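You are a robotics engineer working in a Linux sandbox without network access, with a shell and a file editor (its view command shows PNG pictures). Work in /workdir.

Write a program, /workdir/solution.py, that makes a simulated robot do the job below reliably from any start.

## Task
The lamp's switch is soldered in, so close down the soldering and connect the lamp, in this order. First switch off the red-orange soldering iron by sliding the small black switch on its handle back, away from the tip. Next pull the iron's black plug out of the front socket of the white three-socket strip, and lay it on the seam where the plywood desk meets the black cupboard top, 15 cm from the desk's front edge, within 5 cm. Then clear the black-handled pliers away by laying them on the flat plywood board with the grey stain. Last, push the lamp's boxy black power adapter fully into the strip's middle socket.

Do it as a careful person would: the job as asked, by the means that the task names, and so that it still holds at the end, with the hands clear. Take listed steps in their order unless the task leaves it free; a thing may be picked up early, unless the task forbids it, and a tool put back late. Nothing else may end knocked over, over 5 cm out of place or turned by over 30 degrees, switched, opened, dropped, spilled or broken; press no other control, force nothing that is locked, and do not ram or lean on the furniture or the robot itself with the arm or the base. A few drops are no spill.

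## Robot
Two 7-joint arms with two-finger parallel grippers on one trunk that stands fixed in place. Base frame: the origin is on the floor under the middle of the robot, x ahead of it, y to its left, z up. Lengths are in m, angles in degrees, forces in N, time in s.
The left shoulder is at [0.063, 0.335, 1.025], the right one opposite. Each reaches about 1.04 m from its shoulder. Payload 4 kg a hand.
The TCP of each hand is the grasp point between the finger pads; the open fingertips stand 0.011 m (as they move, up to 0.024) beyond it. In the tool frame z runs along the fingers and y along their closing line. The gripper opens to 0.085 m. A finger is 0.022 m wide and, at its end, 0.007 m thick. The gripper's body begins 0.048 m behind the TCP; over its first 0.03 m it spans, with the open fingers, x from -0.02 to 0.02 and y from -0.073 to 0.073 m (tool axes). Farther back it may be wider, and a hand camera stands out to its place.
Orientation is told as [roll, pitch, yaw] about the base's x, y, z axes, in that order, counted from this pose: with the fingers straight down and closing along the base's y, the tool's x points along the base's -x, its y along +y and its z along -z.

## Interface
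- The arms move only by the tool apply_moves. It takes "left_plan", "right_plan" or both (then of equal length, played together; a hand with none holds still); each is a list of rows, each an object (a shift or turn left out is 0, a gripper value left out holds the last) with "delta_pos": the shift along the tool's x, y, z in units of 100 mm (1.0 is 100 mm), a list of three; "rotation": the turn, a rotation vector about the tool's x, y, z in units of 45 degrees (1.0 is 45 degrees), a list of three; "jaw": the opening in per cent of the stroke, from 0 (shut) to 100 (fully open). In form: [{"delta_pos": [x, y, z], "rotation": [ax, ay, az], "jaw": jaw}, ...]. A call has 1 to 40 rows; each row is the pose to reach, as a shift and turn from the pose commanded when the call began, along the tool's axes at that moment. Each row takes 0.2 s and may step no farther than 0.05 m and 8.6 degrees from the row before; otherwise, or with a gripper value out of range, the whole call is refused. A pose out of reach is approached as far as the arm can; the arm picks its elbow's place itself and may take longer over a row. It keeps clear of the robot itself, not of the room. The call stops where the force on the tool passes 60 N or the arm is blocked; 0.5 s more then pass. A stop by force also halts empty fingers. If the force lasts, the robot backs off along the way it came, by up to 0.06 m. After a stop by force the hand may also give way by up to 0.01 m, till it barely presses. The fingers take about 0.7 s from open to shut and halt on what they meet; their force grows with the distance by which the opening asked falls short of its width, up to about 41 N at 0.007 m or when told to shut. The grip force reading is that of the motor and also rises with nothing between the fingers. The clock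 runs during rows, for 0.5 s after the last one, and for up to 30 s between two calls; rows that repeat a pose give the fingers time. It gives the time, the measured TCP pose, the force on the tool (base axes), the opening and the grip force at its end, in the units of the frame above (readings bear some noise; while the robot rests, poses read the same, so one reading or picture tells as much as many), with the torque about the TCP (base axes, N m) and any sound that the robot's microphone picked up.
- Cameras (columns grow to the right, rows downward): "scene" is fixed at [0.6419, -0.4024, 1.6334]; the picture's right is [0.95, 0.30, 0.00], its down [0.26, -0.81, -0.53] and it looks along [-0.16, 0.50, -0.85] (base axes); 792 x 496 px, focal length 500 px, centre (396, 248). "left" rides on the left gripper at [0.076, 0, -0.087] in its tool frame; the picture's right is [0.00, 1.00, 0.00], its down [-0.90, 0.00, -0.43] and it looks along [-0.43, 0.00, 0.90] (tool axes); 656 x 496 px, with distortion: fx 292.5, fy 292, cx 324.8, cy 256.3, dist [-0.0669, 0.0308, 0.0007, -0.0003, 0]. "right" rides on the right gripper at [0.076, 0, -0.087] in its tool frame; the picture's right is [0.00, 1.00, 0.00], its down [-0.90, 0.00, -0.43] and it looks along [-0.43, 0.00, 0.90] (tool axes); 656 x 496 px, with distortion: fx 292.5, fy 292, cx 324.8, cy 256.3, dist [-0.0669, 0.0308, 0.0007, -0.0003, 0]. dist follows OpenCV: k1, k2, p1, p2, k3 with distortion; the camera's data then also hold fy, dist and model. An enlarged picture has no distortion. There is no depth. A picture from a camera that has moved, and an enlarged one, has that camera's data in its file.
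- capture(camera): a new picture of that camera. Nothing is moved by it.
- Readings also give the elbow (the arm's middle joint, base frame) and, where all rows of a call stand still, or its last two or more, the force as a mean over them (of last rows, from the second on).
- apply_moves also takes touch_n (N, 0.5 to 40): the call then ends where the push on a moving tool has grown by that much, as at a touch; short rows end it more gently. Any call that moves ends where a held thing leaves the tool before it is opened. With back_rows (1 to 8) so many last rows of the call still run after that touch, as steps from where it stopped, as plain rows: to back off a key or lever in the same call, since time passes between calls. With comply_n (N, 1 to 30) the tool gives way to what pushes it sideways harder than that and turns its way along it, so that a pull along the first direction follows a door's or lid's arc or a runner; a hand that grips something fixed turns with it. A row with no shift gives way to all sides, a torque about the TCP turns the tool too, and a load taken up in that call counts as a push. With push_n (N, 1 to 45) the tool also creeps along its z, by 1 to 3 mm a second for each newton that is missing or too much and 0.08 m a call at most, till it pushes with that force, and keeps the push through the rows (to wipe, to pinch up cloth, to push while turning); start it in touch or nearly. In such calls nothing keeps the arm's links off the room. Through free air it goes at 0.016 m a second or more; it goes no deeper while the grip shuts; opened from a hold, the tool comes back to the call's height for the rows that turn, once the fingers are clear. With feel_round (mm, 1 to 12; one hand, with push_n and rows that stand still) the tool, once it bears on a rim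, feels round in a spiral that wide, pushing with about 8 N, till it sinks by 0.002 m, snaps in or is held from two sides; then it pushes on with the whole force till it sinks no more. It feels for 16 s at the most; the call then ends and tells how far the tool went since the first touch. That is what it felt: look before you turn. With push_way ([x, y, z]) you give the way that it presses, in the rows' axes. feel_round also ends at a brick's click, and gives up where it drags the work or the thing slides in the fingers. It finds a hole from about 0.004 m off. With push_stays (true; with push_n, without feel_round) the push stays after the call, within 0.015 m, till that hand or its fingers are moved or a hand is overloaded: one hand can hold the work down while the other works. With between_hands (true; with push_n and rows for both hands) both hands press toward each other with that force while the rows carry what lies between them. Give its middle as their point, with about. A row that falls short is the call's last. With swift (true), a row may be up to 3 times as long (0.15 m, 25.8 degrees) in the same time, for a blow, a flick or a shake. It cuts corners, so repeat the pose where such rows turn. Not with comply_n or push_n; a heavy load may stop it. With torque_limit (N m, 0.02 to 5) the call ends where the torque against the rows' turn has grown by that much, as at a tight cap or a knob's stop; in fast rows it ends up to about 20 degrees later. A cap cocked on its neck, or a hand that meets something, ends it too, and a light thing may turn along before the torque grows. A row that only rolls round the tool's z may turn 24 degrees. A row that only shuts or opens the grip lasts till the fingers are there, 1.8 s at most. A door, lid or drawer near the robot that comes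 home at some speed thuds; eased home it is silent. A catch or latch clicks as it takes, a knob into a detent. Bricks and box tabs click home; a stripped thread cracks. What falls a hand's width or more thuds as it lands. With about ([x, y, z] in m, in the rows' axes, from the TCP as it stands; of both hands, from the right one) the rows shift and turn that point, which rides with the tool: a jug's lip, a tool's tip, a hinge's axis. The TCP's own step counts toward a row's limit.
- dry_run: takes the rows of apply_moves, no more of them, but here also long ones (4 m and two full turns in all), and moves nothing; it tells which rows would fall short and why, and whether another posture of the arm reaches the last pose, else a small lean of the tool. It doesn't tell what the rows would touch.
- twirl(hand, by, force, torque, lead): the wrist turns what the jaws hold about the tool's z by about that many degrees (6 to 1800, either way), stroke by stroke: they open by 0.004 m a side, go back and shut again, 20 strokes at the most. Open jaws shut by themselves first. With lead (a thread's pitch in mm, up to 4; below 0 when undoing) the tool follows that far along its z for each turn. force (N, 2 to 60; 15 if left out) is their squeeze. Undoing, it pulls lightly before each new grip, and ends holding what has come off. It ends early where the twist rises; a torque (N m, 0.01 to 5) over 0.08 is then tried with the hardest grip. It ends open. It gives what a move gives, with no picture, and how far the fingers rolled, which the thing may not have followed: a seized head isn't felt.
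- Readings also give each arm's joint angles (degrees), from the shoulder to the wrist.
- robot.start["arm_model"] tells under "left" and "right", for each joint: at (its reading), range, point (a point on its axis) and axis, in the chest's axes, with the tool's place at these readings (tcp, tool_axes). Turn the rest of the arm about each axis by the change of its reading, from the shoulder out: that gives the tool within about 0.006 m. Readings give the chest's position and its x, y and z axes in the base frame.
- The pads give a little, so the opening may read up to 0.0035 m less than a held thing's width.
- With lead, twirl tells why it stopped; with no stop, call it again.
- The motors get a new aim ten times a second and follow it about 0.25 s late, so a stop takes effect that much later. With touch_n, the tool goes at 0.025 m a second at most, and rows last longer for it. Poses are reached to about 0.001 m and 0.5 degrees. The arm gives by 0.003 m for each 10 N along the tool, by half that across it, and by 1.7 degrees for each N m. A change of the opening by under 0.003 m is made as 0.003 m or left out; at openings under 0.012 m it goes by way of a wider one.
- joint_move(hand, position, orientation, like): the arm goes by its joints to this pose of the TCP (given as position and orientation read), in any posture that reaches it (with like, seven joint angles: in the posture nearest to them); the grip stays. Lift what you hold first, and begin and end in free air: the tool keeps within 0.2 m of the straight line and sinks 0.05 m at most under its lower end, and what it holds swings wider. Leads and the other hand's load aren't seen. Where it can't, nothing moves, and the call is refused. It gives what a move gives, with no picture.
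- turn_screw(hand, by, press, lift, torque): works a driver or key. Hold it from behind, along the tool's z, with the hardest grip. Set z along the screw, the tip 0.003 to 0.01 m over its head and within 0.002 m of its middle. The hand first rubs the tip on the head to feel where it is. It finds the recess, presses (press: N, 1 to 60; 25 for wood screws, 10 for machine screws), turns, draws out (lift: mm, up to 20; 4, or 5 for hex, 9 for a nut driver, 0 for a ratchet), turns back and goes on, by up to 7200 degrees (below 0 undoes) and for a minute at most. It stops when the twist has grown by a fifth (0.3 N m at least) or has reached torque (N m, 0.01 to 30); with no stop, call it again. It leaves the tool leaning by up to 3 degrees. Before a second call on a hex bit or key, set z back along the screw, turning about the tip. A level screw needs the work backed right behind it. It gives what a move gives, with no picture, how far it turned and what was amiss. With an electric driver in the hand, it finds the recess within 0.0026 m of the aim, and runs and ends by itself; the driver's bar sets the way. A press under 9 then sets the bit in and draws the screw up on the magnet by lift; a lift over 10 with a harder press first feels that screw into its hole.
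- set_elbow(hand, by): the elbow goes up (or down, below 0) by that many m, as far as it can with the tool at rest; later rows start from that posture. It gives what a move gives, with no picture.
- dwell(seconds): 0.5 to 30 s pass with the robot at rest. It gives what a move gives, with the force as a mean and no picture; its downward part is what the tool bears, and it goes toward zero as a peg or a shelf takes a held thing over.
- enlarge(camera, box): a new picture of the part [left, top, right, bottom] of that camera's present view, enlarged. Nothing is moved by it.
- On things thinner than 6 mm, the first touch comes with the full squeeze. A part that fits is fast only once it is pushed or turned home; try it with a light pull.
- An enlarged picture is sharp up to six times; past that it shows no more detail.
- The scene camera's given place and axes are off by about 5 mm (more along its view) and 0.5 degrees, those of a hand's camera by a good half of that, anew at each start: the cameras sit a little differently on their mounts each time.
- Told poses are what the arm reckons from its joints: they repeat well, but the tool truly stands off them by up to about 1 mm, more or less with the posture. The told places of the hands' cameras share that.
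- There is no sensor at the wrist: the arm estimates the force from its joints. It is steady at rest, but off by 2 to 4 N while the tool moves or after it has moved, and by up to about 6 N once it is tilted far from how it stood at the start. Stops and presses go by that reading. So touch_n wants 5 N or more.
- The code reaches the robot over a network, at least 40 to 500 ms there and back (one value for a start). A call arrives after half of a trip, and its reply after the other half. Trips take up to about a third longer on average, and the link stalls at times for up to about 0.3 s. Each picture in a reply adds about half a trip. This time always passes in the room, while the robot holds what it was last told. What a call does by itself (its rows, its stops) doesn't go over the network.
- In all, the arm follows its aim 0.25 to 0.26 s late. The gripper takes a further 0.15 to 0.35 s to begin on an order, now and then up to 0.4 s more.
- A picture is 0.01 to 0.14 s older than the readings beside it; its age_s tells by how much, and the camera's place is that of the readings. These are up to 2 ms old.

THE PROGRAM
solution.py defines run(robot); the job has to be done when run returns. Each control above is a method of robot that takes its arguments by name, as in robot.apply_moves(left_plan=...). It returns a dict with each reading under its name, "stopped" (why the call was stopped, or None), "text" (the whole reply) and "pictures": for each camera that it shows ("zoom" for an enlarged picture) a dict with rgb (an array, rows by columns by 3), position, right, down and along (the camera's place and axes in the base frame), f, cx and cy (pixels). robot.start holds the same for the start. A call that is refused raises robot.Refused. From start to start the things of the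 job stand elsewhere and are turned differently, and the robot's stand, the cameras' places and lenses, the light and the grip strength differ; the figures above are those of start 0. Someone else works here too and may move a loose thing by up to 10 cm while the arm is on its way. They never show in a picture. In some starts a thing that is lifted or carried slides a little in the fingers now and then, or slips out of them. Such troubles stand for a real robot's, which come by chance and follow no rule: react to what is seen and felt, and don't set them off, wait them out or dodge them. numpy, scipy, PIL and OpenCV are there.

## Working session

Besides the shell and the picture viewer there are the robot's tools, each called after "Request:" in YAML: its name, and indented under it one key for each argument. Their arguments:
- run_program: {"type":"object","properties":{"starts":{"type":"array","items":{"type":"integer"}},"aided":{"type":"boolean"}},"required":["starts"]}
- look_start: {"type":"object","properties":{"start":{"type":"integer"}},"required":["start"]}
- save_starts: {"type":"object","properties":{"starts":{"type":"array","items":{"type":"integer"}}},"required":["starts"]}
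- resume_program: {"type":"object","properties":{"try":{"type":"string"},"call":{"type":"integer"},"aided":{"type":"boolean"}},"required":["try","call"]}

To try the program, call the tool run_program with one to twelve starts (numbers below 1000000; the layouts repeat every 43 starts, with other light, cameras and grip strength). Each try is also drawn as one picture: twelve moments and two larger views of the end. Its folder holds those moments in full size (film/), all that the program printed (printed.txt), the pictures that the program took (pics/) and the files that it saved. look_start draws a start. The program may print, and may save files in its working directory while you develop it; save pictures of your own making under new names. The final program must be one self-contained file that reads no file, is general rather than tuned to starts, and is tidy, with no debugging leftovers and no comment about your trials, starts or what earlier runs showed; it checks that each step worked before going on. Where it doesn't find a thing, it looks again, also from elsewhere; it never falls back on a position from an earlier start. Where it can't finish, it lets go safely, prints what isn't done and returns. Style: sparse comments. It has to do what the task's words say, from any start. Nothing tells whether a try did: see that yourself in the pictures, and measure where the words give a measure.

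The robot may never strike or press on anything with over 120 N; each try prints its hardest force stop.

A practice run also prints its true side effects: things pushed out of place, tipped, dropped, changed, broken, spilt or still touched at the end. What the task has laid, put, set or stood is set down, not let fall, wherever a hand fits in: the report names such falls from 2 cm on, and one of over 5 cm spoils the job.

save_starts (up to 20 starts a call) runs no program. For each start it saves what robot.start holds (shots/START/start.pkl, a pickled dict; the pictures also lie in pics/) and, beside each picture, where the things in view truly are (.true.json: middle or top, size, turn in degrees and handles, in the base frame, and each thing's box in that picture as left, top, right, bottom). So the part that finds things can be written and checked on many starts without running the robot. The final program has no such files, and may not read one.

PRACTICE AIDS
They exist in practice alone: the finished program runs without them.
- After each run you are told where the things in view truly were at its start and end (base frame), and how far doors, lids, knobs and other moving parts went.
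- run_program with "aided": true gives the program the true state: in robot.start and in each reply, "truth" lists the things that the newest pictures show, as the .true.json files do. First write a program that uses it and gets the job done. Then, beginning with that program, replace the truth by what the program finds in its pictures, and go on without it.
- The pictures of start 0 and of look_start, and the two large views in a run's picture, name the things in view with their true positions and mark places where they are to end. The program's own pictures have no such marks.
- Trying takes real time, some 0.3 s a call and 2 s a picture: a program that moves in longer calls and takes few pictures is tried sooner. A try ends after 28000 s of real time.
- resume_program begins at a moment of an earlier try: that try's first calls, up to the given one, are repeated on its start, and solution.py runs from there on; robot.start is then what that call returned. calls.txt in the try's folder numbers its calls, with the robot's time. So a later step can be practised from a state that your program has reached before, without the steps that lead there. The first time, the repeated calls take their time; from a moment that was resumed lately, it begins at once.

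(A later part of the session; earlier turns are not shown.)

```bash
cd /workdir && ls && cat dev/build.sh && cat src/a_core.py && cat src/b_find.py
```

```text
dev
pics
runs
shots
solution.py
src
start0
cd /workdir && cat src/a_core.py src/b_find.py src/c_arm.py dev/rec.py src/d_job.py $@ > solution.py && python3 -c "import ast;ast.parse(open('solution.py').read())"
"""Switch off and unplug the soldering iron, clear the pliers away, plug in the lamp."""
from contextlib import suppress
from types import SimpleNamespace

import cv2
import numpy as np
from scipy import ndimage, optimize
from scipy.spatial.transform import Rotation

UP = np.array([0.0, 0.0, 1.0])
TOOL_AT_ZERO = np.diag([-1.0, 1.0, -1.0])
CAMERA_PLACE = np.array([0.076, 0.0, -0.087])
CAMERA_AXES = np.array([[0.0, -0.9028, -0.4301], [1.0, 0.0, 0.0], [0.0, -0.4301, 0.9028]])
FINGER_SLOPE = 0.115  # image slope (down over along) from which the fingers hide the view
STROKE = 0.085
ARM_SPAN, WRIST_TO_TCP = 0.72, 0.31
TUCKED = np.array([1.0, 0.0, 2.0, 0.0, -0.7, 0.0, 0.7])  # joint degrees for each degree of an elbow's swing
REACHED_AREA = ([0.25, -0.7], [1.1, 0.7])

SLIDER_HEIGHT = 0.036
SLIDER_OFF = 0.028  # from the black collar to the middle of a slider that has gone back
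STRIP_HEIGHT, SOCKET_PITCH = 0.030, 0.090
BOARD_SIZE = (0.22, 0.15, 0.018)
SEAM_DISTANCE = 0.15
ADAPTER_SIZE = np.array([0.040, 0.062, 0.030])  # along the row of pins, across it, along the pins
ADAPTER_ROUNDING = 0.004
PIN_SPACING, PIN_LENGTH = 0.019, 0.018
SOCKET_MARKS = np.array([[PIN_SPACING / 2, 0, 0], [-PIN_SPACING / 2, 0, 0], [0, 0.031, 0], [0, -0.031, 0]])
PLUG_SIZE = (0.040, 0.036, 0.024)


class Failed(Exception):
    """The job can't go on."""


class Missed(Exception):
    """This attempt at a step went wrong; another may work."""


# ---------------------------------------------------------------- geometry

def unit(v):
    return np.asarray(v, float) / np.linalg.norm(v)


def level(angle):
    return np.array([np.cos(np.radians(angle)), np.sin(np.radians(angle)), 0.0])


def bearing(v):
    return float(np.degrees(np.arctan2(v[1], v[0])))


def wrap(angle, period=360.0):
    return (angle + period / 2) % period - period / 2


def at_height(p, z):
    return np.array([p[0], p[1], z])


def flat_distance(a, b):
    return float(np.hypot(a[0] - b[0], a[1] - b[1]))


def turn(rotvec):
    return Rotation.from_rotvec(rotvec, degrees=True).as_matrix()


def turn_between(a, b):
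    return Rotation.from_matrix(a.T @ b).as_rotvec(degrees=True)


def climb(score, start, steps):
    """The nearest maximum of a score, and its value."""
    simplex = np.r_[[np.zeros(len(steps))], np.eye(len(steps))]
    best = optimize.minimize(lambda p: -score(start + p * steps), simplex[0], method="Nelder-Mead",
                             options={"initial_simplex": simplex, "xatol": 0.03, "fatol": 1e-3})
    return start + best.x * steps, -best.fun


def tool_axes(heading, lean=0.0):
    """Camera on the side `heading`; the fingers lean toward that side (below 0: away from it)."""
    s, c = np.sin(np.radians(lean)), np.cos(np.radians(lean))
    x, z = level(heading) * c + UP * s, level(heading) * s - UP * c
    return np.column_stack([x, np.cross(z, x), z])


def tip_length(opening):
    return float(np.interp(opening, [0, 0.03, 0.045, 0.061, STROKE], [0.024, 0.0236, 0.0218, 0.0186, 0.011]))


def lowest_corner(axes, opening):
    """From the TCP to the middle of the fingertips' lowest edge."""
    side = 0.0 if abs(axes[2, 0]) < 0.02 else -np.sign(axes[2, 0])
    return axes @ [0.011 * side, 0.0, tip_length(opening)]


def viewpoint(target, distance, axes):
    """TCP place that puts the target in the middle of the picture's unhidden part."""
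    ray = axes @ CAMERA_AXES @ unit([0.0, -0.31, 1.0])
    return target - distance * ray - axes @ CAMERA_PLACE


# ---------------------------------------------------------------- pictures

class View:
    """A picture with its camera; `mount` corrects the told place of a hand camera."""

    def __init__(self, picture, mount=None):
        self.rgb = np.ascontiguousarray(picture["rgb"])
        self.grey = cv2.cvtColor(self.rgb, cv2.COLOR_RGB2GRAY).astype(np.float32)
        told = np.column_stack([picture[k] for k in ("right", "down", "along")])
        self.axes = self.told_axes = Rotation.from_matrix(told).as_matrix()
        self.place = self.told_place = np.array(picture["position"], float)
        self.on_hand = mount is not None
        if self.on_hand:
            self.place = self.place + self.axes @ mount[:3]
            self.axes = self.axes @ turn(mount[3:])
        self.focal = np.array([picture["f"], picture.get("fy", picture["f"])], float)
        self.centre = np.array([picture["cx"], picture["cy"]], float)
        self.dist = np.array(picture.get("dist", np.zeros(5)), float)

    def slopes(self, points):
        local = (np.asarray(points, float) - self.place) @ self.axes
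        return local[..., :2] / np.maximum(local[..., 2:], 1e-4)

    def project(self, points):
        x, y = np.moveaxis(np.clip(self.slopes(points), -1.6, 1.6), -1, 0)
        k1, k2, p1, p2, k3 = self.dist
        r = x * x + y * y
        gain = 1 + r * (k1 + r * (k2 + r * k3))
        bent = [x * gain + 2 * p1 * x * y + p2 * (r + 2 * x * x), y * gain + 2 * p2 * x * y + p1 * (r + 2 * y * y)]
        return np.stack(bent, -1) * self.focal + self.centre - 0.5

    def sample(self, image, pixels):
        pixels = pixels.astype(np.float32)
        return cv2.remap(image, pixels[..., 0], pixels[..., 1], cv2.INTER_LINEAR, borderMode=cv2.BORDER_REPLICATE)

    def inside(self, pixels):
        return np.all((pixels >= 2) & (pixels <= np.array(self.grey.shape[::-1]) - 3), -1)

    def plan(self, z, finest):
        """All that the view shows of the plane at height z within the arms' reach."""
        height, width = self.grey.shape
        slopes = (np.array([[0, 0], [width, 0], [0, height], [width, height]]) - self.centre) / self.focal
        if self.on_hand:
            slopes[:, 1] = np.minimum(slopes[:, 1], FINGER_SLOPE)
        rays = np.c_[slopes, np.ones(4)] @ self.axes.T
        corners = self.place + rays * (self.place[2] - z) / np.maximum(-rays[:, 2:], 0.05)
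        low, high = np.clip([corners.min(0)[:2], corners.max(0)[:2]], *REACHED_AREA)
        size = np.maximum(high - low, 0.05)
        return Plan(self, at_height((low + high) / 2, z), size, max(finest, np.sqrt(size.prod()) / 600))

    def shift_to_height(self, point, z):
        """The point on the same line of sight at another height."""
        ray = point - self.place
        return self.place + ray * (z - self.place[2]) / ray[2]


class Plan:
    """A view redrawn from above on a level plane; columns run along `angle`, rows to the left of it."""

    def __init__(self, view, middle, size, step, angle=0.0):
        self.view, self.step = view, step
        self.basis = np.array([level(angle), level(angle + 90)])
        count = np.round(np.broadcast_to(size, 2) / step).astype(int)
        self.corner = np.asarray(middle, float) - (count - 1) / 2 * step @ self.basis
        self.points = self.world(np.stack(np.meshgrid(*map(np.arange, count)), -1))
        pixels = view.project(self.points)
        self.seen = view.inside(pixels)
        if view.on_hand:
            self.seen &= view.slopes(self.points)[..., 1] < FINGER_SLOPE
        shrink = step * view.focal[0] / np.linalg.norm(middle - view.place)
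        source = view.rgb.astype(np.float32)
        if shrink > 1.3:
            source = cv2.GaussianBlur(source, (0, 0), 0.4 * shrink)
        self.rgb = view.sample(source, pixels)
        self.grey = self.rgb.mean(2)
        red, green, blue = np.moveaxis(self.rgb + 8, -1, 0)
        self.red, self.warm = (red - green) / (red + green), (red - blue) / (red + blue)

    def world(self, pixels):
        return self.corner + np.asarray(pixels, float) * self.step @ self.basis

    def pixel(self, points):
        return (np.asarray(points, float) - self.corner) @ self.basis.T / self.step

    def at(self, image, points):
        columns, rows = np.moveaxis(self.pixel(points), -1, 0)
        return ndimage.map_coordinates(image, [rows, columns], order=1, output=float)

    def blur(self, image, sigma):
        return cv2.GaussianBlur(image.astype(np.float32), (0, 0), sigma / self.step)

    def morph(self, image, operation, width):
        n = int(width / self.step) // 2 * 2 + 1
        kernel = cv2.getStructuringElement(cv2.MORPH_ELLIPSE, (n, n))
        if image.dtype == bool:
            return cv2.morphologyEx(image.astype(np.uint8), operation, kernel) > 0
        return cv2.morphologyEx(image, operation, kernel)

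    def blobs(self, mask, least_area):
        """Connected parts of a mask, each with its smallest enclosing rectangle."""
        count, labels, stats, middles = cv2.connectedComponentsWithStats(mask.astype(np.uint8))
        found = []
        for i in range(1, count):
            area = stats[i, cv2.CC_STAT_AREA] * self.step ** 2
            if area < least_area:
                continue
            part = labels == i
            corners = self.world(cv2.boxPoints(cv2.minAreaRect(cv2.findNonZero(part.astype(np.uint8)))))
            short, long = sorted([corners[1] - corners[0], corners[2] - corners[1]], key=np.linalg.norm)
            found.append(SimpleNamespace(
                mask=part, area=area, centroid=self.world(middles[i]), middle=corners.mean(0), angle=bearing(long),
                length=np.linalg.norm(long) + self.step, width=np.linalg.norm(short) + self.step))
        return found

    def boxes(self, masks, length, width, slack):
        """The blobs in these masks that are full rectangles of about this size, the best first."""
        def misfit(b):
            return max(abs(b.length - length), abs(b.width - width)) / slack + 3 * (1 - b.area / b.length / b.width)

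        blobs = [b for mask in masks for b in self.blobs(ndimage.binary_fill_holes(mask), 0.6 * length * width)]
        return sorted((b for b in blobs if misfit(b) < 1.5), key=misfit)


# ---------------------------------------------------------------- finding things

def desk_height(first, second):
    """The level plane on which two views from different places agree best."""
    middle = (first.place + second.place) / 2

    def agreement(z):
        plans = [Plan(view, at_height(middle, z) + [0.04, 0, 0], (0.3, 0.6), 0.002) for view in (first, second)]
        a, b = (np.log(plan.grey + 10) - plan.blur(np.log(plan.grey + 10), 0.006) for plan in plans)
        ab, aa, bb = (plans[0].blur(product, 0.01) for product in (a * b, a * a + 2e-4, b * b + 2e-4))
        return np.sum((np.maximum(ab, 0) ** 2 / (aa * bb))[plans[0].seen & plans[1].seen])

    rough = max(np.arange(0.55, 0.95, 0.006), key=agreement)
    return float(max(rough + np.arange(-0.005, 0.0055, 0.001), key=agreement))


def find_iron(view, desk):
    plan = view.plan(desk + 0.018, 0.0005)
    handles = [b for b in plan.blobs(plan.morph((plan.red > 0.27) & plan.seen, cv2.MORPH_CLOSE, 0.012), 0.002)
               if 0.09 < b.length < 0.155 and 0.024 < b.width < 0.044]
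    if not handles:
        return None
    handle = max(handles, key=lambda b: b.area)
    rows, columns = np.nonzero(handle.mask)
    angle = np.degrees(np.angle(np.sum((columns - columns.mean() + 1j * (rows - rows.mean())) ** 2))) / 2
    top = Plan(view, at_height(handle.middle, desk + SLIDER_HEIGHT - 0.002), (0.17, 0.06), 0.0004, angle)
    red = top.blur(top.red, 0.0005) > 0.62 * np.percentile(top.red, 90)
    inner = top.morph(ndimage.binary_fill_holes(top.morph(red, cv2.MORPH_CLOSE, 0.013)), cv2.MORPH_ERODE, 0.002)
    for spot in top.blobs(top.morph(inner & ~red, cv2.MORPH_OPEN, 0.005), 4e-5):
        offset = (spot.middle - handle.middle) @ level(angle)
        if abs(offset) > 0.01 and spot.length < 0.017:
            back = -np.sign(offset) * level(angle)
            ahead = np.arange(0.012, 0.045, 0.0002)
            lines = spot.middle - ahead[:, None, None] * back + np.outer([-0.004, 0.004], level(angle + 90))
            neck = top.at(top.rgb[..., 0], lines).mean(1)
            collar = np.argmax(neck < 0.6 * neck[:25].mean())
            if 0.018 < ahead[collar] < 0.036:
                return SimpleNamespace(place=handle.middle, back=back, slider=spot.middle, set_back=ahead[collar])
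    return None


def find_strip(view, desk):
    plan = view.plan(desk + STRIP_HEIGHT, 0.001)
    blue = plan.rgb[..., 2] * plan.seen
    masks = (plan.morph(plan.morph(blue > share * np.percentile(blue, 98), cv2.MORPH_OPEN, 0.011), cv2.MORPH_CLOSE, 0.03)
             for share in (0.45, 0.55, 0.65, 0.75))
    for b in plan.boxes(masks, 3 * SOCKET_PITCH, 0.095, 0.03):
        return SimpleNamespace(place=b.middle, along=level(wrap(b.angle, 180)))
    return None


def socket_marks(view, socket):
    """Where a free socket's two holes and two screws appear on the plane of its face."""
    plan = Plan(view, socket.place, (0.08, 0.12), 0.00025, bearing(socket.along))
    grey = plan.blur(plan.grey, 0.0003)
    dark = 1 - grey / np.maximum(plan.morph(grey, cv2.MORPH_CLOSE, 0.01), 1)
    marks, soft = SOCKET_MARKS[:, :2] @ plan.basis, plan.blur(dark, 0.0015)
    middles = plan.points[np.linalg.norm(plan.points - socket.place, axis=-1) < 0.022][::3]
    fits = np.min([plan.at(soft, middles + mark) for mark in marks], 0)
    if fits.max() < 0.07:
        return None
    found = []
    for mark, share in zip(middles[fits.argmax()] + marks, (0.35, 0.35, 0.6, 0.6)):
        for _ in range(3):
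            near = np.linalg.norm(plan.points - mark, axis=-1) < 0.004
            mark = plan.points[near & (dark > share * dark[near].max())].mean(0)
        found.append(mark)
    return np.array(found)


def fit_socket(sightings, socket):
    """The socket's pose and the camera's true seat on the hand that explain all sightings best."""
    def residuals(p):
        marks = socket.place + p[6:9] + SOCKET_MARKS @ turn(UP * p[9]).T
        terms = [p[:3] / 0.003, p[3:6] / 0.35, p[6:9] / 0.02]
        for view, seen in sightings:
            local = ((marks - view.told_place) @ view.told_axes - p[:3]) @ turn(p[3:6])
            miss = local[:, :2] - view.slopes(seen) * local[:, 2:]
            terms += [miss.mean(0) / 0.0005, (miss - miss.mean(0)).ravel() / 0.00015]
        return np.concatenate(terms)

    p = optimize.least_squares(residuals, np.r_[np.zeros(9), bearing(socket.along)], loss="soft_l1",
                               x_scale=[0.003] * 3 + [0.3] * 3 + [0.003] * 3 + [1]).x
    return SimpleNamespace(place=socket.place + p[6:9], along=level(p[9])), p[:6]


def find_board(view, desk):
    plan = view.plan(desk + BOARD_SIZE[2], 0.001)
    wood = (plan.warm > 0.6 * np.percentile(plan.warm[plan.seen], 80)) & plan.seen
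    light = plan.morph(plan.rgb[..., 0] * wood, cv2.MORPH_OPEN, 0.008)
    levels = np.percentile(light, 99) * np.arange(0.6, 0.96, 0.04)
    for b in plan.boxes((plan.morph(light > t, cv2.MORPH_OPEN, 0.02) for t in levels), *BOARD_SIZE[:2], 0.02):
        if np.percentile(plan.warm[b.mask], 4) < 0.9 * np.median(plan.warm[b.mask]):
            return SimpleNamespace(place=b.middle, angle=b.angle)
    return None


def pliers_half(side):
    """Points on one handle with its jaw, and points beside them; x runs from the pivot along the shut jaws."""
    spine = np.array([[-0.036, 0.0134], [-0.097, 0.0256], [-0.120, 0.021]])
    x = np.linspace(-0.123, -0.034, 14)
    handle = np.c_[x, np.interp(-x, -spine[:, 0], spine[:, 1])]
    on = np.r_[handle + [0, 0.003], handle - [0, 0.003], [[0, 0], [0, 0], [0.012, -0.003], [0.024, -0.003]]]
    off = np.r_[handle + [0, 0.016], handle[:10] - [0, 0.016], [[-0.133, 0.018]] * 3, [[0.03, -0.016], [0, 0.019]]]
    return [np.c_[points * [1, side], np.zeros(len(points))] for points in (on, off)]


def find_pliers(view, desk):
    plan = view.plan(desk + 0.007, 0.0015)
    woody = plan.rgb[..., 0] - plan.rgb[..., 2]
    around = plan.morph(plan.blur(woody, 0.002), cv2.MORPH_CLOSE, 0.05)
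    foreign = plan.blur(np.clip(1 - woody / np.maximum(around, 25), 0, 1) * plan.seen, 0.0015)
    halves = {side: pliers_half(side) for side in (1, -1)}

    def score(x, y, heading, spread):
        total = 0.0
        for side, (on, off) in halves.items():
            axes = turn(UP * (heading - side * spread / 2))
            total += np.diff([plan.at(foreign, [x, y, 0] + p @ axes.T).mean() for p in (off, on)])[0]
        return total / 2

    coarse, radius, maps = cv2.resize(foreign, None, fx=0.5, fy=0.5, interpolation=cv2.INTER_AREA), 48, {}
    for side, points in halves.items():
        kernels = np.zeros((72, 2 * radius + 1, 2 * radius + 1), np.float32)
        for k, kernel in enumerate(kernels):
            for sign, p in zip((1, -1), points):
                columns, rows, _ = np.round(p @ turn(UP * 5 * k).T / (2 * plan.step) + radius).astype(int).T
                np.add.at(kernel, (rows, columns), sign / len(p))
        maps[side] = np.array([cv2.filter2D(coarse, -1, k, borderType=cv2.BORDER_CONSTANT) for k in kernels])
    pairs = [np.minimum(maps[1], np.roll(maps[-1], -gap, 0)) for gap in range(10)]
    gap = int(np.argmax([pair.max() for pair in pairs]))
    k, row, column = np.unravel_index(pairs[gap].argmax(), pairs[gap].shape)
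    guess = np.r_[plan.world(2 * np.array([column, row]) + 0.5)[:2], 5 * k + 2.5 * gap, 5 * gap]
    best, value = climb(lambda p: score(*p), guess, [0.003, 0.003, 2, 3])
    if value < 0.58:
        return None
    pivot, heading, spread = at_height(best, desk), best[2], max(best[3], 0.0)
    return SimpleNamespace(place=pivot - 0.036 * level(heading), pivot=pivot, heading=heading, spread=spread, value=value)


def find_seam(view, desk):
    """The place on the seam at the asked distance from the desk's front edge."""
    plan = view.plan(desk, 0.002)
    wood = (plan.warm > 0.72 * np.percentile(plan.warm[plan.seen], 85)) & plan.seen
    black = (plan.grey < 0.5 * np.median(plan.grey[wood])) & ~wood & plan.seen
    areas = [plan.blobs(plan.morph(plan.morph(mask, cv2.MORPH_CLOSE, 0.014), cv2.MORPH_OPEN, 0.04), 0.015)
             for mask in (wood, black)]
    if not all(areas):
        return None
    wood, black = (max(blobs, key=lambda b: b.area).mask for blobs in areas)
    gap = ndimage.distance_transform_edt(~black) * plan.step
    edge = wood & ~ndimage.binary_erosion(wood) & (gap < 0.12)
    if edge.sum() * plan.step < 0.15:
        return None
    border, point = plan.points[edge], np.median(plan.points[edge], 0)
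    along = level(min(np.arange(-45, 45, 0.5), key=lambda a: np.minimum(abs((border - point) @ level(a + 90)), 0.005).sum()))
    across = np.cross(UP, along) * np.sign((plan.points[black].mean(0) - point) @ np.cross(UP, along))
    inside = plan.points[wood] - point
    corner = point + along * np.percentile(inside[inside @ across > -0.15] @ along, 0.5)
    if np.mean(abs((border - point) @ across) < 0.004) < 0.35 or not plan.at(plan.seen, [corner - 0.025 * along])[0]:
        return None
    return SimpleNamespace(place=corner + SEAM_DISTANCE * along + across * gap[edge].min() / 2, across=across)


def dark_boxes(plan, length, width, slack):
    """Matt black things, on wood or on the still darker cupboard top."""
    smooth = ndimage.median_filter(plan.grey, int(0.005 / plan.step) // 2 * 2 + 1)
    neutral = (plan.blur(plan.warm, 0.002) < 0.2) & plan.seen
    masks = (plan.morph(neutral & (smooth > t) & (smooth < 2 * t), cv2.MORPH_OPEN, 0.016)
             for t in np.geomspace(16, 70, 12))
    return plan.boxes(masks, length, width, slack)


def find_plug(view, desk, near):
    plan = Plan(view, at_height(near, desk + 0.042), 0.28, 0.0007)
    for b in sorted(dark_boxes(plan, 0.041, 0.033, 0.012), key=lambda b: flat_distance(b.middle, near) // 0.03):
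        if b.length < 0.05 and flat_distance(b.middle, near) < 0.13:
            return SimpleNamespace(place=b.middle, angle=b.angle, diagonal=bearing([b.length, b.width]))
    return None


def adapter_stands_in(view, socket):
    plan = Plan(view, socket.place + UP * (ADAPTER_SIZE[2] + 0.004), 0.12, 0.0005)
    return any(flat_distance(b.middle, socket.place) < 0.005 and abs(wrap(b.angle - bearing(socket.along) - 90, 180)) < 8
               for b in dark_boxes(plan, ADAPTER_SIZE[1], ADAPTER_SIZE[0], 0.007))


def pin_gleam(view, centre, axes):
    """How much brighter than its sides the upper pin of an adapter in this pose is."""
    blue = view.rgb[..., 2].astype(np.float32)
    across, along = np.meshgrid(np.arange(-12, 12.5, 0.5) / 1000, np.linspace(0.020, 0.030, 6))
    local = np.stack([np.full_like(across, PIN_SPACING / 2), across, along], -1)
    profile = np.log(view.sample(blue, view.project(centre + local @ axes.T)).mean(0) + 20)
    return profile[14:35].max() - max(np.median(profile[:12]), np.median(profile[-12:]))


def find_adapter(view, desk):
    plan = view.plan(desk + ADAPTER_SIZE[0] - 0.003, 0.0006)
    for b in dark_boxes(plan, ADAPTER_SIZE[1], ADAPTER_SIZE[2], 0.012):
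        centre = at_height(b.middle, desk + ADAPTER_SIZE[0] / 2)
        axes = max((tool_axes(b.angle + side, 90) for side in (90, -90)), key=lambda a: pin_gleam(view, centre, a))
        if pin_gleam(view, centre, axes) > 0.3:
            return SimpleNamespace(place=centre, axes=axes)
    return None


def adapter_outline(centre, axes, eye):
    """Points on the adapter's outline as seen from `eye`, and the way outward at each."""
    core, local_eye, points, outward = ADAPTER_SIZE / 2 - ADAPTER_ROUNDING, (eye - centre) @ axes, [], []
    for i, j, k in ((0, 1, 2), (1, 2, 0), (2, 0, 1)):
        for signs in ((1, 1), (1, -1), (-1, 1), (-1, -1)):
            edge = signs * core[[i, j]]
            sight = local_eye[[i, j]] - edge
            grazing = np.arccos(ADAPTER_ROUNDING / np.linalg.norm(sight))
            for angle in np.arctan2(sight[1], sight[0]) + np.array([grazing, -grazing]):
                normal = np.zeros(3)
                normal[[i, j]] = np.cos(angle), np.sin(angle)
                if np.all(normal[[i, j]] * signs >= 0):
                    line = np.zeros((12, 3))
                    line[:, [i, j]], line[:, k] = edge, np.linspace(-core[k], core[k], 12)
                    points.append(line + ADAPTER_ROUNDING * normal)
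                    outward.append(np.tile(normal, (12, 1)))
    return centre + np.concatenate(points) @ axes.T, np.concatenate(outward) @ axes.T


def fit_held_adapter(view, hand, guess):
    """The adapter's centre (x, y, z) and turn about y, in the tool's axes, from its outline and its nearer pin."""
    image = cv2.GaussianBlur(np.log(view.grey + 12), (0, 0), 1.0)
    place, axes = hand
    cap = np.radians(np.linspace(-90, 90, 9))
    pin_outward = np.r_[np.c_[0 * cap, np.sin(cap), np.cos(cap)], [[0, 1, 0]] * 4, [[0, -1, 0]] * 4]
    pin = np.array([PIN_SPACING / 2, 0, ADAPTER_SIZE[2] / 2 + PIN_LENGTH - 0.002]) + 0.002 * pin_outward
    pin[9:, 2] -= np.tile([0.002, 0.004, 0.006, 0.008], 2)

    def score(p, reach):
        centre, held = place + axes @ p[:3], axes @ turn([0, p[3], 0])
        points, outward = adapter_outline(centre, held, view.place)
        local = (points - place) @ axes
        clear = (abs(local[:, 1]) < 0.029) | (local[:, 2] > 0.026)
        points, outward = np.r_[points[clear], centre + pin @ held.T], np.r_[outward[clear], pin_outward @ held.T]
        inner, outer = view.sample(image, view.project([points - reach * outward, points + reach * outward]))
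        return np.mean(np.tanh(abs(outer - inner) / 0.5))

    starts = [guess + [x, 0, z, a] for x in (-0.006, 0, 0.006) for z in (-0.005, 0, 0.005) for a in (-14, 0, 14)]
    rough = [climb(lambda p: score(p, 0.0012), start, [0.002, 0.001, 0.002, 4]) for start in starts]
    rough.sort(key=lambda fit: -fit[1])
    return max((climb(lambda p: score(p, 0.0004), p, [0.0007, 0.0004, 0.0007, 1.5]) for p, _ in rough[:5]),
               key=lambda fit: fit[1])
```

```bash
cd /workdir && cat src/c_arm.py && cat dev/rec.py
```

```text
# ---------------------------------------------------------------- arms

class Arm:
    """One arm and its camera. `place` and `axes` follow the pose that is commanded."""

    def __init__(self, robot, name, readings):
        self.robot, self.name, self.readings = robot, name, readings
        self.side = 1 if name == "left" else -1
        self.tuck = 30 if name == "left" else 0  # the elbow on the wall's side is kept swung inward
        self.shoulder = np.array(readings["arm_model"][name]["point"][1]) + readings["chest position"]
        self.mount = np.zeros(6)
        self.load, self.taken_at, self.snapped = 0.0, None, False
        self.place, self.axes = self.pose()

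    def read(self, key):
        return np.array(self.readings[f"{self.name}_{key}"], float)

    def pose(self):
        angles = Rotation.from_euler("xyz", self.read("orientation"), degrees=True)
        return self.read("position"), angles.as_matrix() @ TOOL_AT_ZERO

    def width(self):
        return float(self.read("grip_width"))

    def call(self, control, **arguments):
        reply = getattr(self.robot, control)(**arguments)
        self.readings.update(reply)
        self.snapped |= "snap" in reply["text"].partition("heard:")[2].partition("\n")[0]
        return reply

    def reaches(self, place, axes):
        return np.linalg.norm(place - WRIST_TO_TCP * axes[:, 2] - self.shoulder) < ARM_SPAN

    def is_at(self, place, axes, slack=1.0):
        now, now_axes = self.pose()
        return (np.linalg.norm(now - place) < 0.002 * slack
                and np.linalg.norm(turn_between(now_axes, axes)) < 1.3 * slack)

    def play(self, place, axes=None, opening=None, speed=0.18, spin=38.0, rest=1, **options):
        """Commands a straight line to a pose; returns why it was stopped, or None."""
        axes = self.axes if axes is None else axes
        while True:
            shift, swing = self.axes.T @ (place - self.place), turn_between(self.axes, axes)
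            needed = int(np.ceil(max(1, np.linalg.norm(shift) / speed / 0.2, np.linalg.norm(swing) / spin / 0.2)))
            count = min(needed, 40 - rest)
            shares = [i / needed for i in range(1, count + 1)] + [count / needed] * rest
            rows = [{"delta_pos": (shift * s / 0.1).tolist(), "rotation": (swing * s / 45).tolist()} for s in shares]
            if opening is not None:
                rows[0]["jaw"] = float(np.clip(100 * opening / STROKE, 0, 100))
            stopped = self.call("apply_moves", **{f"{self.name}_plan": rows}, **options)["stopped"]
            if stopped and "row's line" in stopped and np.linalg.norm(swing) < 0.1 and shift.any():
                way = unit(place - self.place)
                self.place = self.place + way * (way @ (self.pose()[0] - self.place))
            elif stopped:
                self.place, self.axes = self.pose()
            else:
                self.place = self.place + self.axes @ shift * shares[-1]
                self.axes = self.axes @ turn(swing * shares[-1])
            if self.load and self.width() < self.load - 0.007:
                self.load = 0.0
                raise Missed("it slipped out of the fingers")
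            if stopped or count == needed:
                return stopped

    def move(self, place, axes=None, opening=None, **pace):
        """A move through free air."""
        axes = self.axes if axes is None else axes
        for _ in range(2):
            stopped = self.play(place, axes, opening, **pace)
            if self.is_at(place, axes) or stopped and "left the tool" not in stopped:
                break
        if not self.is_at(place, axes, 2.5):
            raise Missed(f"the {self.name} hand didn't get to its place")

    def travel(self, place, axes, opening=None, **pace):
        """Like move, but turns the way round that the wrist allows."""
        now, then = (bearing(a[:, 1]) + 90 for a in (self.axes, axes))
        sweep = wrap(bearing(place - self.shoulder) - bearing(self.place - self.shoulder))
        untwisted = now + sweep + self.side * self.read("joint angles")[6]
        then = untwisted + wrap(then - untwisted)
        if abs(then - now) > 140:
            self.play(at_height((self.place + place) / 2, max(self.place[2], place[2])),
                      tool_axes((now + then) / 2, 5), opening, rest=0)
        self.move(place, axes, opening, **pace)

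    def trim(self, place):
        """Takes out what is left of the error after a move."""
        for _ in range(3):
            error = place - self.pose()[0]
            if np.linalg.norm(error) > 0.0005:
                self.play(self.place + error)

    def touch(self, place, force=6.0, speed=0.012):
        """Moves until the push has grown by `force`; tells whether it met something."""
        return self.play(place, speed=speed, rest=0, touch_n=force) is not None

    def strain(self, step, most, done):
        """Pulls or pushes up or down in small steps, giving way sideways, until done or at `most` newtons."""
        unloaded = self.read("force")
        for _ in range(18):
            force = self.read("force") - unloaded
            if done() or abs(force[2]) > most:
                break
            if self.play(self.place + step * UP + 0.0002 * force * [1, 1, 0]):
                break
        return done()

    def grip(self, opening):
        self.load = 0.0
        for _ in range(3):
            if not self.play(self.place, opening=opening, rest=0):
                break
        return self.width()

    def close_on(self, least, most):
        width = self.grip(0.0)
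        if not least < width < most:
            raise Missed("the grip missed")
        self.load, self.taken_at = width, (self.place, self.axes)

    def let_go(self, by=0.012):
        self.grip(min(self.width() + by, STROKE))
        self.move(self.place - 0.025 * self.axes[:, 2] + 0.005 * UP, speed=0.06)
        self.move(self.place + 0.07 * UP)

    def withdraw(self):
        """Puts back what the hand still holds and takes the hand out of the way."""
        if self.load:
            place, axes = self.taken_at
            if flat_distance(place, self.place) > 0.01:
                self.play(self.place + 0.02 * UP, speed=0.05)
                self.play(at_height(place, max(self.place[2], place[2] + 0.05)), axes, speed=0.1)
            self.touch(place - 0.005 * UP, 6, 0.02)
            self.grip(min(self.width() + 0.016, STROKE))
        self.play(self.place - 0.02 * self.axes[:, 2] + 0.01 * UP, speed=0.05)
        self.play(at_height(self.place, max(self.place[2], min(self.place[2] + 0.1, 1.1))))
        self.place, self.axes = self.pose()
        self.park()

    def make_ready(self, place, axes):
        """Goes by the joints into an elbow-up posture, without the upper arm leaning outward on the way."""
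        swivel, lean = self.read("joint angles")[:2]
        if lean < 0 and swivel > 10:
            self.call("set_elbow", hand=self.name, by=0.2)
            self.place, self.axes = self.pose()
            self.play(at_height(self.shoulder + 0.34 * unit(self.place - self.shoulder), 1.1))
        facing = bearing(place - self.shoulder)
        like = np.array([-self.side * facing, 25, 0, 85, 0, 75, self.side * facing]) + self.tuck * TUCKED
        if lean < 0 and swivel <= 10 and self.tuck:
            like[:3] = like[0] - 180, -like[1], like[2] - 180
        angles = Rotation.from_matrix(axes @ TOOL_AT_ZERO).as_euler("xyz", degrees=True)
        self.call("joint_move", hand=self.name, position=place.tolist(), orientation=angles.tolist(), like=like.tolist())
        self.place, self.axes = self.pose()
        self.travel(place, axes, STROKE)

    def park(self):
        place, axes = np.array([0.44, 0.3 * self.side, 1.1]), tool_axes(0, 12)
        if not self.is_at(place, axes, 3):
            self.travel(place, axes, STROKE)

    def look_at(self, target, distance=0.3, heading=0.0, tilt=0):
        """Points the camera at the target from straight above, or as steeply as the arm reaches."""
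        for tilt in range(tilt, 61, 4):
            axes = turn(tilt * level(bearing(target - self.shoulder) - 90)) @ tool_axes(heading, 8)
            if self.reaches(viewpoint(target, distance, axes), axes):
                break
        self.travel(viewpoint(target, distance, axes), axes, STROKE)

    def picture(self):
        return View(self.call("capture", camera=self.name)["pictures"][self.name], self.mount)

    def zoom(self, target, radius):
        """An enlarged picture of everything within `radius` of the target."""
        place, axes = self.pose()
        local = (target - place - axes @ CAMERA_PLACE) @ axes @ CAMERA_AXES
        lens = self.readings["lenses"][self.name]
        half = max(lens["f"] * radius / local[2], 42) * np.array([1.32, 1.0])
        middle = lens["f"] * local[:2] / local[2] + [lens["cx"], lens["cy"]]
        size = np.array(lens["rgb"].shape[1::-1])
        half = np.minimum(half, size / 2)
        middle = np.clip(middle, half, size - half)
        box = [int(v) for v in np.r_[middle - half, middle + half]]
        return View(self.call("enlarge", camera=self.name, box=box)["pictures"]["zoom"], self.mount)

# ---- dev: record every picture
import pickle, os
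_N = [0]
_TAG = ['']
def _log(*a):
    with open('log.txt', 'a') as f: print(*a, file=f)
_old_call = Arm.call
def _call(self, control, **a):
    r = _old_call(self, control, **a)
    if control in ('capture', 'enlarge'):
        for k, p in r['pictures'].items():
            name = f"v{_N[0]:03d}_{_TAG[0]}_{self.name if a.get('camera') != 'scene' else 'scene'}{'z' if k == 'zoom' else ''}"
            state = {k: v for k, v in self.readings.items() if k not in ('pictures', 'lenses', 'arm_model', 'text')}
            pickle.dump(dict(pic=p, state=state, mount=self.mount, desk=globals().get('_DESK')), open(name + '.pkl', 'wb'))
            _log('    PIC', name, [(o['name'][-7:], o['centre'], o.get('yaw'), o.get('tilt')) for o in r.get('truth', []) if o['name'] in ('soldering iron', 'soldering iron plug', 'flat-nose pliers', 'plywood offcut', 'lamp power adapter')])
            _N[0] += 1
    elif control != 'dry_run':
        R = self.readings; n = self.name
        _log('   ', control, n, R[n + '_position'], R[n + '_orientation'], 'F', R[n + '_force'], 'w', R[n + '_grip_width'], 'j', np.round(R[n + '_joint angles']).astype(int).tolist(), 'el', np.round(R[n + '_elbow'], 2).tolist(), r['text'].split('chest axes')[-1].partition('\n')[2].replace('\n',' ~ ').replace('the force on the tool changed by as much as was asked','TOUCH')[:260])
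    return r
Arm.call = _call
```

```bash
cd /workdir && cat src/d_job.py
```

```text
# ---------------------------------------------------------------- the job

FINDERS = {"iron": (find_iron, 0.07), "strip": (find_strip, 0.15), "seam": (find_seam, 0.2),
           "pliers": (find_pliers, 0.11), "board": (find_board, 0.14), "adapter": (find_adapter, 0.055)}


class Job:
    def __init__(self, robot):
        readings = dict(robot.start, lenses=robot.start["pictures"])
        self.left, self.right = (Arm(robot, name, readings) for name in ("left", "right"))
        self.desk, self.socket, self.plug_place, self.seen = None, None, None, {}

    def overview(self, arm, distances=(0.46, 0.66)):
        for x in distances:
            arm.travel(np.array([x, 0.2 * arm.side, 1.12]), tool_axes(0, 12), STROKE)
            yield arm.picture()

    def spot(self, name, view):
        found = FINDERS[name][0](view, self.desk)
        if found:
            self.seen[name] = found
        return found

    def search(self, name):
        """Looks over the whole desk with both hands' cameras, then with the scene camera."""
        arms = (self.right, self.left) if name in ("pliers", "board") else (self.left, self.right)
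        for arm in arms:
            arm.park()
        for arm in arms:
            found = any(self.spot(name, view) for view in self.overview(arm, (0.56, 0.68, 0.4)))
            arm.park()
            if found:
                return self.seen[name]
        if not self.spot(name, View(self.left.call("capture", camera="scene")["pictures"]["scene"])):
            raise Missed(f"the {name} can't be seen")
        return self.seen[name]

    def locate(self, arm, name):
        """A close look at a thing, following it if it is no longer where it was."""
        for _ in range(4):
            expected = (self.seen.pop(name, None) or self.search(name)).place
            arm.look_at(expected)
            found = self.spot(name, arm.zoom(expected, FINDERS[name][1]))
            if found and flat_distance(found.place, expected) < 0.015:
                return found
            self.seen.pop(name, None)
            self.spot(name, arm.picture())
        raise Missed(f"the {name} can't be made out")

    def survey(self):
        for arm in (self.right, self.left):
            arm.make_ready(np.array([0.5, 0.24 * arm.side, 1.12]), tool_axes(0, 12))
        views = {arm: list(self.overview(arm)) for arm in (self.right, self.left)}
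        self.right.park()
        self.desk = np.mean([desk_height(*pair) for pair in views.values()])
        for name in FINDERS:
            arm = self.right if name in ("pliers", "board") else self.left
            any(self.spot(name, view) for view in views[arm])
        self.measure_socket(self.seen.get("strip") or self.search("strip"))

    def measure_socket(self, socket):
        """Sights the middle socket from several sides, which also fixes the desk's height and the left camera."""
        sightings = []
        for distance, heading, tilt in ((0.26, 0, 0), (0.18, 40, 8), (0.2, 100, 12), (0.26, 160, 16), (0.16, 175, 36)):
            self.left.look_at(socket.place, distance, bearing(socket.along) + heading, tilt)
            view = self.left.zoom(socket.place, 0.055)
            marks = socket_marks(view, socket)
            if marks is not None:
                sightings.append((view, marks))
                socket, self.left.mount = fit_socket(sightings, socket)
        if len(sightings) < 3:
            raise Missed("the middle socket can't be made out")
        self.socket, self.desk = socket, socket.place[2] - STRIP_HEIGHT
        self.plug_place = socket.place - SOCKET_PITCH * socket.along + UP * PLUG_SIZE[2]
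        self.left.move(self.left.place + 0.1 * UP)

    # -- the iron's switch

    def switch_off(self):
        iron = self.locate(self.left, "iron")
        if iron.set_back > SLIDER_OFF:
            return
        holder, pusher = (self.left, self.right) if iron.back[1] > 0 else (self.right, self.left)
        pusher.park()
        axes = tool_axes(bearing(iron.back), -35)
        place = at_height(iron.place + 0.04 * iron.back, self.desk + 0.028)
        holder.travel(place - 0.07 * axes[:, 2], axes, 0.055)
        if holder.touch(place, 8, 0.025):
            raise Missed("the hand met something above the iron")
        holder.close_on(0.022, 0.038)
        for force in (14, 26, 40, None):
            pusher.look_at(iron.slider, 0.24, wrap(bearing(iron.back) - 90, 180))
            iron = self.spot("iron", pusher.zoom(iron.slider + 0.03 * iron.back, 0.06))
            if not iron or iron.set_back > SLIDER_OFF or force is None:
                break
            self.push_slider(pusher, iron, force)
        pusher.park()
        holder.let_go(0.02)
        if self.locate(self.left, "iron").set_back < SLIDER_OFF:
            raise Missed("the iron's switch is still on")

    def push_slider(self, arm, iron, force):
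        axes = tool_axes(wrap(bearing(iron.back) - 90, 180))
        over = iron.slider + UP * (tip_length(0) + 0.002)
        arm.travel(over + 0.05 * UP, axes, 0.0)
        arm.move(over + 0.008 * UP)
        if arm.touch(over - 0.006 * UP, 5, 0.006):
            start = at_height(over - 0.02 * iron.back, arm.pose()[0][2] - 0.0025)
            arm.move(over + 0.008 * UP)
            arm.move(start + 0.008 * UP)
            if not arm.touch(start, 6):
                arm.trim(start)
                arm.touch(arm.place + (0.021 + force / 4000) * iron.back, force, 0.008)
                arm.move(arm.place - 0.008 * iron.back)
        arm.move(arm.place + 0.06 * UP)

    # -- the iron's plug

    def locate_plug(self):
        for _ in range(3):
            expected = self.plug_place
            self.left.look_at(expected, 0.26)
            plug = find_plug(self.left.zoom(expected, 0.14), self.desk, expected)
            self.plug_place = plug.place if plug else (expected + self.seen["seam"].place) / 2
            if plug and flat_distance(plug.place, expected) < 0.02:
                return plug
        raise Missed("the iron's plug can't be made out")

    def unplug(self):
        arm, goal = self.left, (self.seen.get("seam") or self.search("seam")).place
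        plug = self.locate_plug()
        if flat_distance(plug.place, goal) < 0.035:
            return
        front = self.socket.place - SOCKET_PITCH * self.socket.along
        if flat_distance(plug.place, front) < 0.005:
            plug = SimpleNamespace(place=front, angle=bearing(self.socket.along) + 90, diagonal=bearing(PLUG_SIZE))
        # A grip on two corners lets the hand lean outward; upright, the stretched arm is too weak for the pull.
        heading = min((plug.angle + side * plug.diagonal + quarter for side in (1, -1) for quarter in (90, -90)),
                      key=lambda h: abs(wrap(h - bearing(plug.place - arm.shoulder) - 40)))
        axes = tool_axes(heading, 35)
        over = at_height(plug.place, front[2]) - 0.006 * level(heading) - lowest_corner(axes, 0.053)
        arm.travel(over + 0.06 * UP, axes, 0.07)
        arm.touch(over + 0.002 * UP, 7, 0.025)
        if plug.place is not front:
            arm.touch(over - (STRIP_HEIGHT - 0.002) * UP, 7, 0.02)
            arm.play(arm.place + 0.004 * UP)
        arm.close_on(0.022, 0.06)
        start = arm.pose()[0]
        if not arm.strain(0.003, 42, lambda: arm.pose()[0][2] > start[2] + 0.012):
            raise Missed("the plug didn't come out")
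        arm.move(at_height(start, max(start[2], over[2]) + 0.025), speed=0.04)
        self.plug_place = at_height((plug.place + goal) / 2, plug.place[2])
        arm.move(at_height(goal + start - plug.place - 0.008 * self.socket.along, arm.place[2]), speed=0.08)
        arm.picture()
        arm.touch(at_height(arm.place, over[2] - STRIP_HEIGHT - 0.003), 5, 0.015)
        arm.let_go()
        self.plug_place = at_height(goal, plug.place[2])
        if flat_distance(self.locate_plug().place, goal) > 0.035:
            raise Missed("the plug doesn't lie on the seam")

    # -- the pliers

    def pliers_on(self, board):
        self.right.look_at(board.place)
        view = self.right.zoom(board.place, 0.16)
        board, pliers = find_board(view, self.desk) or board, find_pliers(view, board.place[2])
        return pliers and np.all(abs((pliers.place - board.place) @ turn(UP * board.angle))[:2] < [0.035, 0.025])

    def clear_pliers(self):
        arm = self.right
        self.left.park()
        board = self.locate(arm, "board")
        pliers = self.locate(arm, "pliers")
        facing = bearing(board.place - arm.shoulder)
        slant = 11 + pliers.spread / 2
        side, laid = min(((side, board.angle + half) for side in (1, -1) for half in (0, 180)),
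                         key=lambda c: abs(wrap(c[1] - c[0] * slant - facing)))
        half_axes = turn(UP * (pliers.heading - side * pliers.spread / 2))
        spot = pliers.pivot + half_axes @ [-0.066, side * 0.0194, 0]
        axes = tool_axes(pliers.heading - side * slant, 26)
        place = spot - lowest_corner(axes, 0.03) - 0.01 * level(pliers.heading - side * slant)
        arm.travel(place + 0.06 * UP, axes, 0.036)
        arm.picture()
        arm.touch(place + 0.008 * UP, 6, 0.025)
        arm.touch(place - 0.008 * UP, 5, 0.008)
        arm.play(arm.place + 0.001 * UP)
        held = arm.pose()[0] - pliers.place
        arm.close_on(0.012, 0.024)
        arm.move(arm.place + 0.04 * UP, speed=0.06)
        arm.picture()
        swing = turn(UP * wrap(laid - pliers.heading))
        place = board.place + swing @ held
        arm.move(at_height(place, arm.place[2]), swing @ axes, speed=0.12)
        arm.picture()
        arm.touch(place - 0.006 * UP, 5)
        arm.let_go(0.016)
        if not self.pliers_on(board):
            raise Missed("the pliers don't lie on the board")
        arm.park()

    # -- the lamp's adapter

    def plug_in(self):
        if not self.adapter_is_started():
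            self.start_adapter()
            if not self.adapter_is_started():
                raise Missed("the adapter doesn't stand in the socket")
        self.press_adapter()

    def adapter_is_started(self):
        self.left.look_at(self.socket.place, 0.26)
        return adapter_stands_in(self.left.zoom(self.socket.place, 0.07), self.socket)

    def start_adapter(self):
        arm = self.left
        adapter = self.locate(arm, "adapter")
        axes = tool_axes(bearing(adapter.axes[:, 2]), 50)
        place = adapter.place - 0.026 * axes[:, 2]
        arm.travel(place - 0.03 * axes[:, 2] + 0.06 * UP, axes, 0.082)
        arm.picture()
        if arm.touch(place - 0.01 * axes[:, 2] + 0.015 * UP, 8, 0.025) or arm.touch(place, 8, 0.025):
            raise Missed("the hand met something above the adapter")
        arm.close_on(0.056, 0.067)
        now, now_axes = arm.pose()
        centre, held_axes = (adapter.place - now) @ now_axes * [1, 0, 1], turn([0, 40, 0])
        arm.zoom(adapter.place, 0.04)
        arm.move(arm.place + 0.045 * UP, speed=0.06)
        axes = tool_axes(bearing(self.socket.along) + 180) @ held_axes.T
        place = self.socket.place + UP * (ADAPTER_SIZE[2] / 2 + PIN_LENGTH) - axes @ centre
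        arm.move(at_height((arm.place + place) / 2, place[2] + 0.015), axes, speed=0.1, spin=30)
        arm.zoom(arm.place + arm.axes @ centre, 0.04)
        arm.move(place + 0.015 * UP, speed=0.1)
        arm.zoom(arm.place + arm.axes @ centre, 0.04)
        arm.move(place + 0.008 * UP, speed=0.05)
        arm.zoom(arm.place + arm.axes @ centre, 0.04)
        arm.touch(place - 0.012 * UP, 7, 0.006)
        arm.zoom(arm.place + arm.axes @ centre, 0.04)
        _log('touch depth', place[2] - arm.pose()[0][2])
        arm.call("apply_moves", left_plan=[{}] * 3, push_n=15, feel_round=7, push_way=(-UP @ arm.axes).tolist())
        arm.place, arm.axes = arm.pose()
        arm.zoom(arm.place + arm.axes @ centre, 0.04)
        _log('feel depth', place[2] - arm.pose()[0][2])
        if arm.place[2] > place[2] - 0.004:
            raise Missed("the pins didn't find their holes")
        arm.let_go(0.02)

    def press_adapter(self):
        arm, axes = self.left, tool_axes(bearing(self.socket.place - self.left.shoulder), 25)
        home = self.socket.place + UP * ADAPTER_SIZE[2] - lowest_corner(axes, 0.0)
        arm.travel(home + 0.04 * UP, axes, 0.0)
        arm.snapped = False
        arm.touch(home - 0.004 * UP, 6, 0.015)
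        arm.strain(-0.0025, 48, lambda: arm.snapped)
        gap = arm.pose()[0][2] - home[2]
        _log('gap', gap, arm.snapped)
        arm.move(home + 0.04 * UP, speed=0.06)
        if abs(gap) > (0.004 if arm.snapped else 0.002):
            raise Missed("the adapter isn't fully in")
        if not self.adapter_is_started():
            raise Missed("the adapter doesn't stand in the socket")

    def attempt(self, step):
        for _ in range(4):
            try:
                return step()
            except (Missed, self.left.robot.Refused) as error:
                reason = str(error)
                _log('MISSED', reason)
                for arm in (self.right, self.left):
                    with suppress(Missed, arm.robot.Refused):
                        arm.withdraw()
        raise Failed(reason)


def run(robot):
    job = Job(robot)
    steps = [(job.survey, "finding the things on the desk"),
             (job.switch_off, "switching off the soldering iron"),
             (job.unplug, "pulling its plug and laying it on the seam"),
             (job.clear_pliers, "laying the pliers on the board"),
             (job.plug_in, "plugging the lamp's adapter into the middle socket")]
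    for number, (step, _) in enumerate(steps):
        _TAG[0] = step.__name__
        _log('==', step.__name__)
        try:
            job.attempt(step)
        except Failed as error:
            print(f"Stopped, as {error}. Not done: " + "; ".join(words for _, words in steps[number:]) + ".")
            return
    job.left.park()
```

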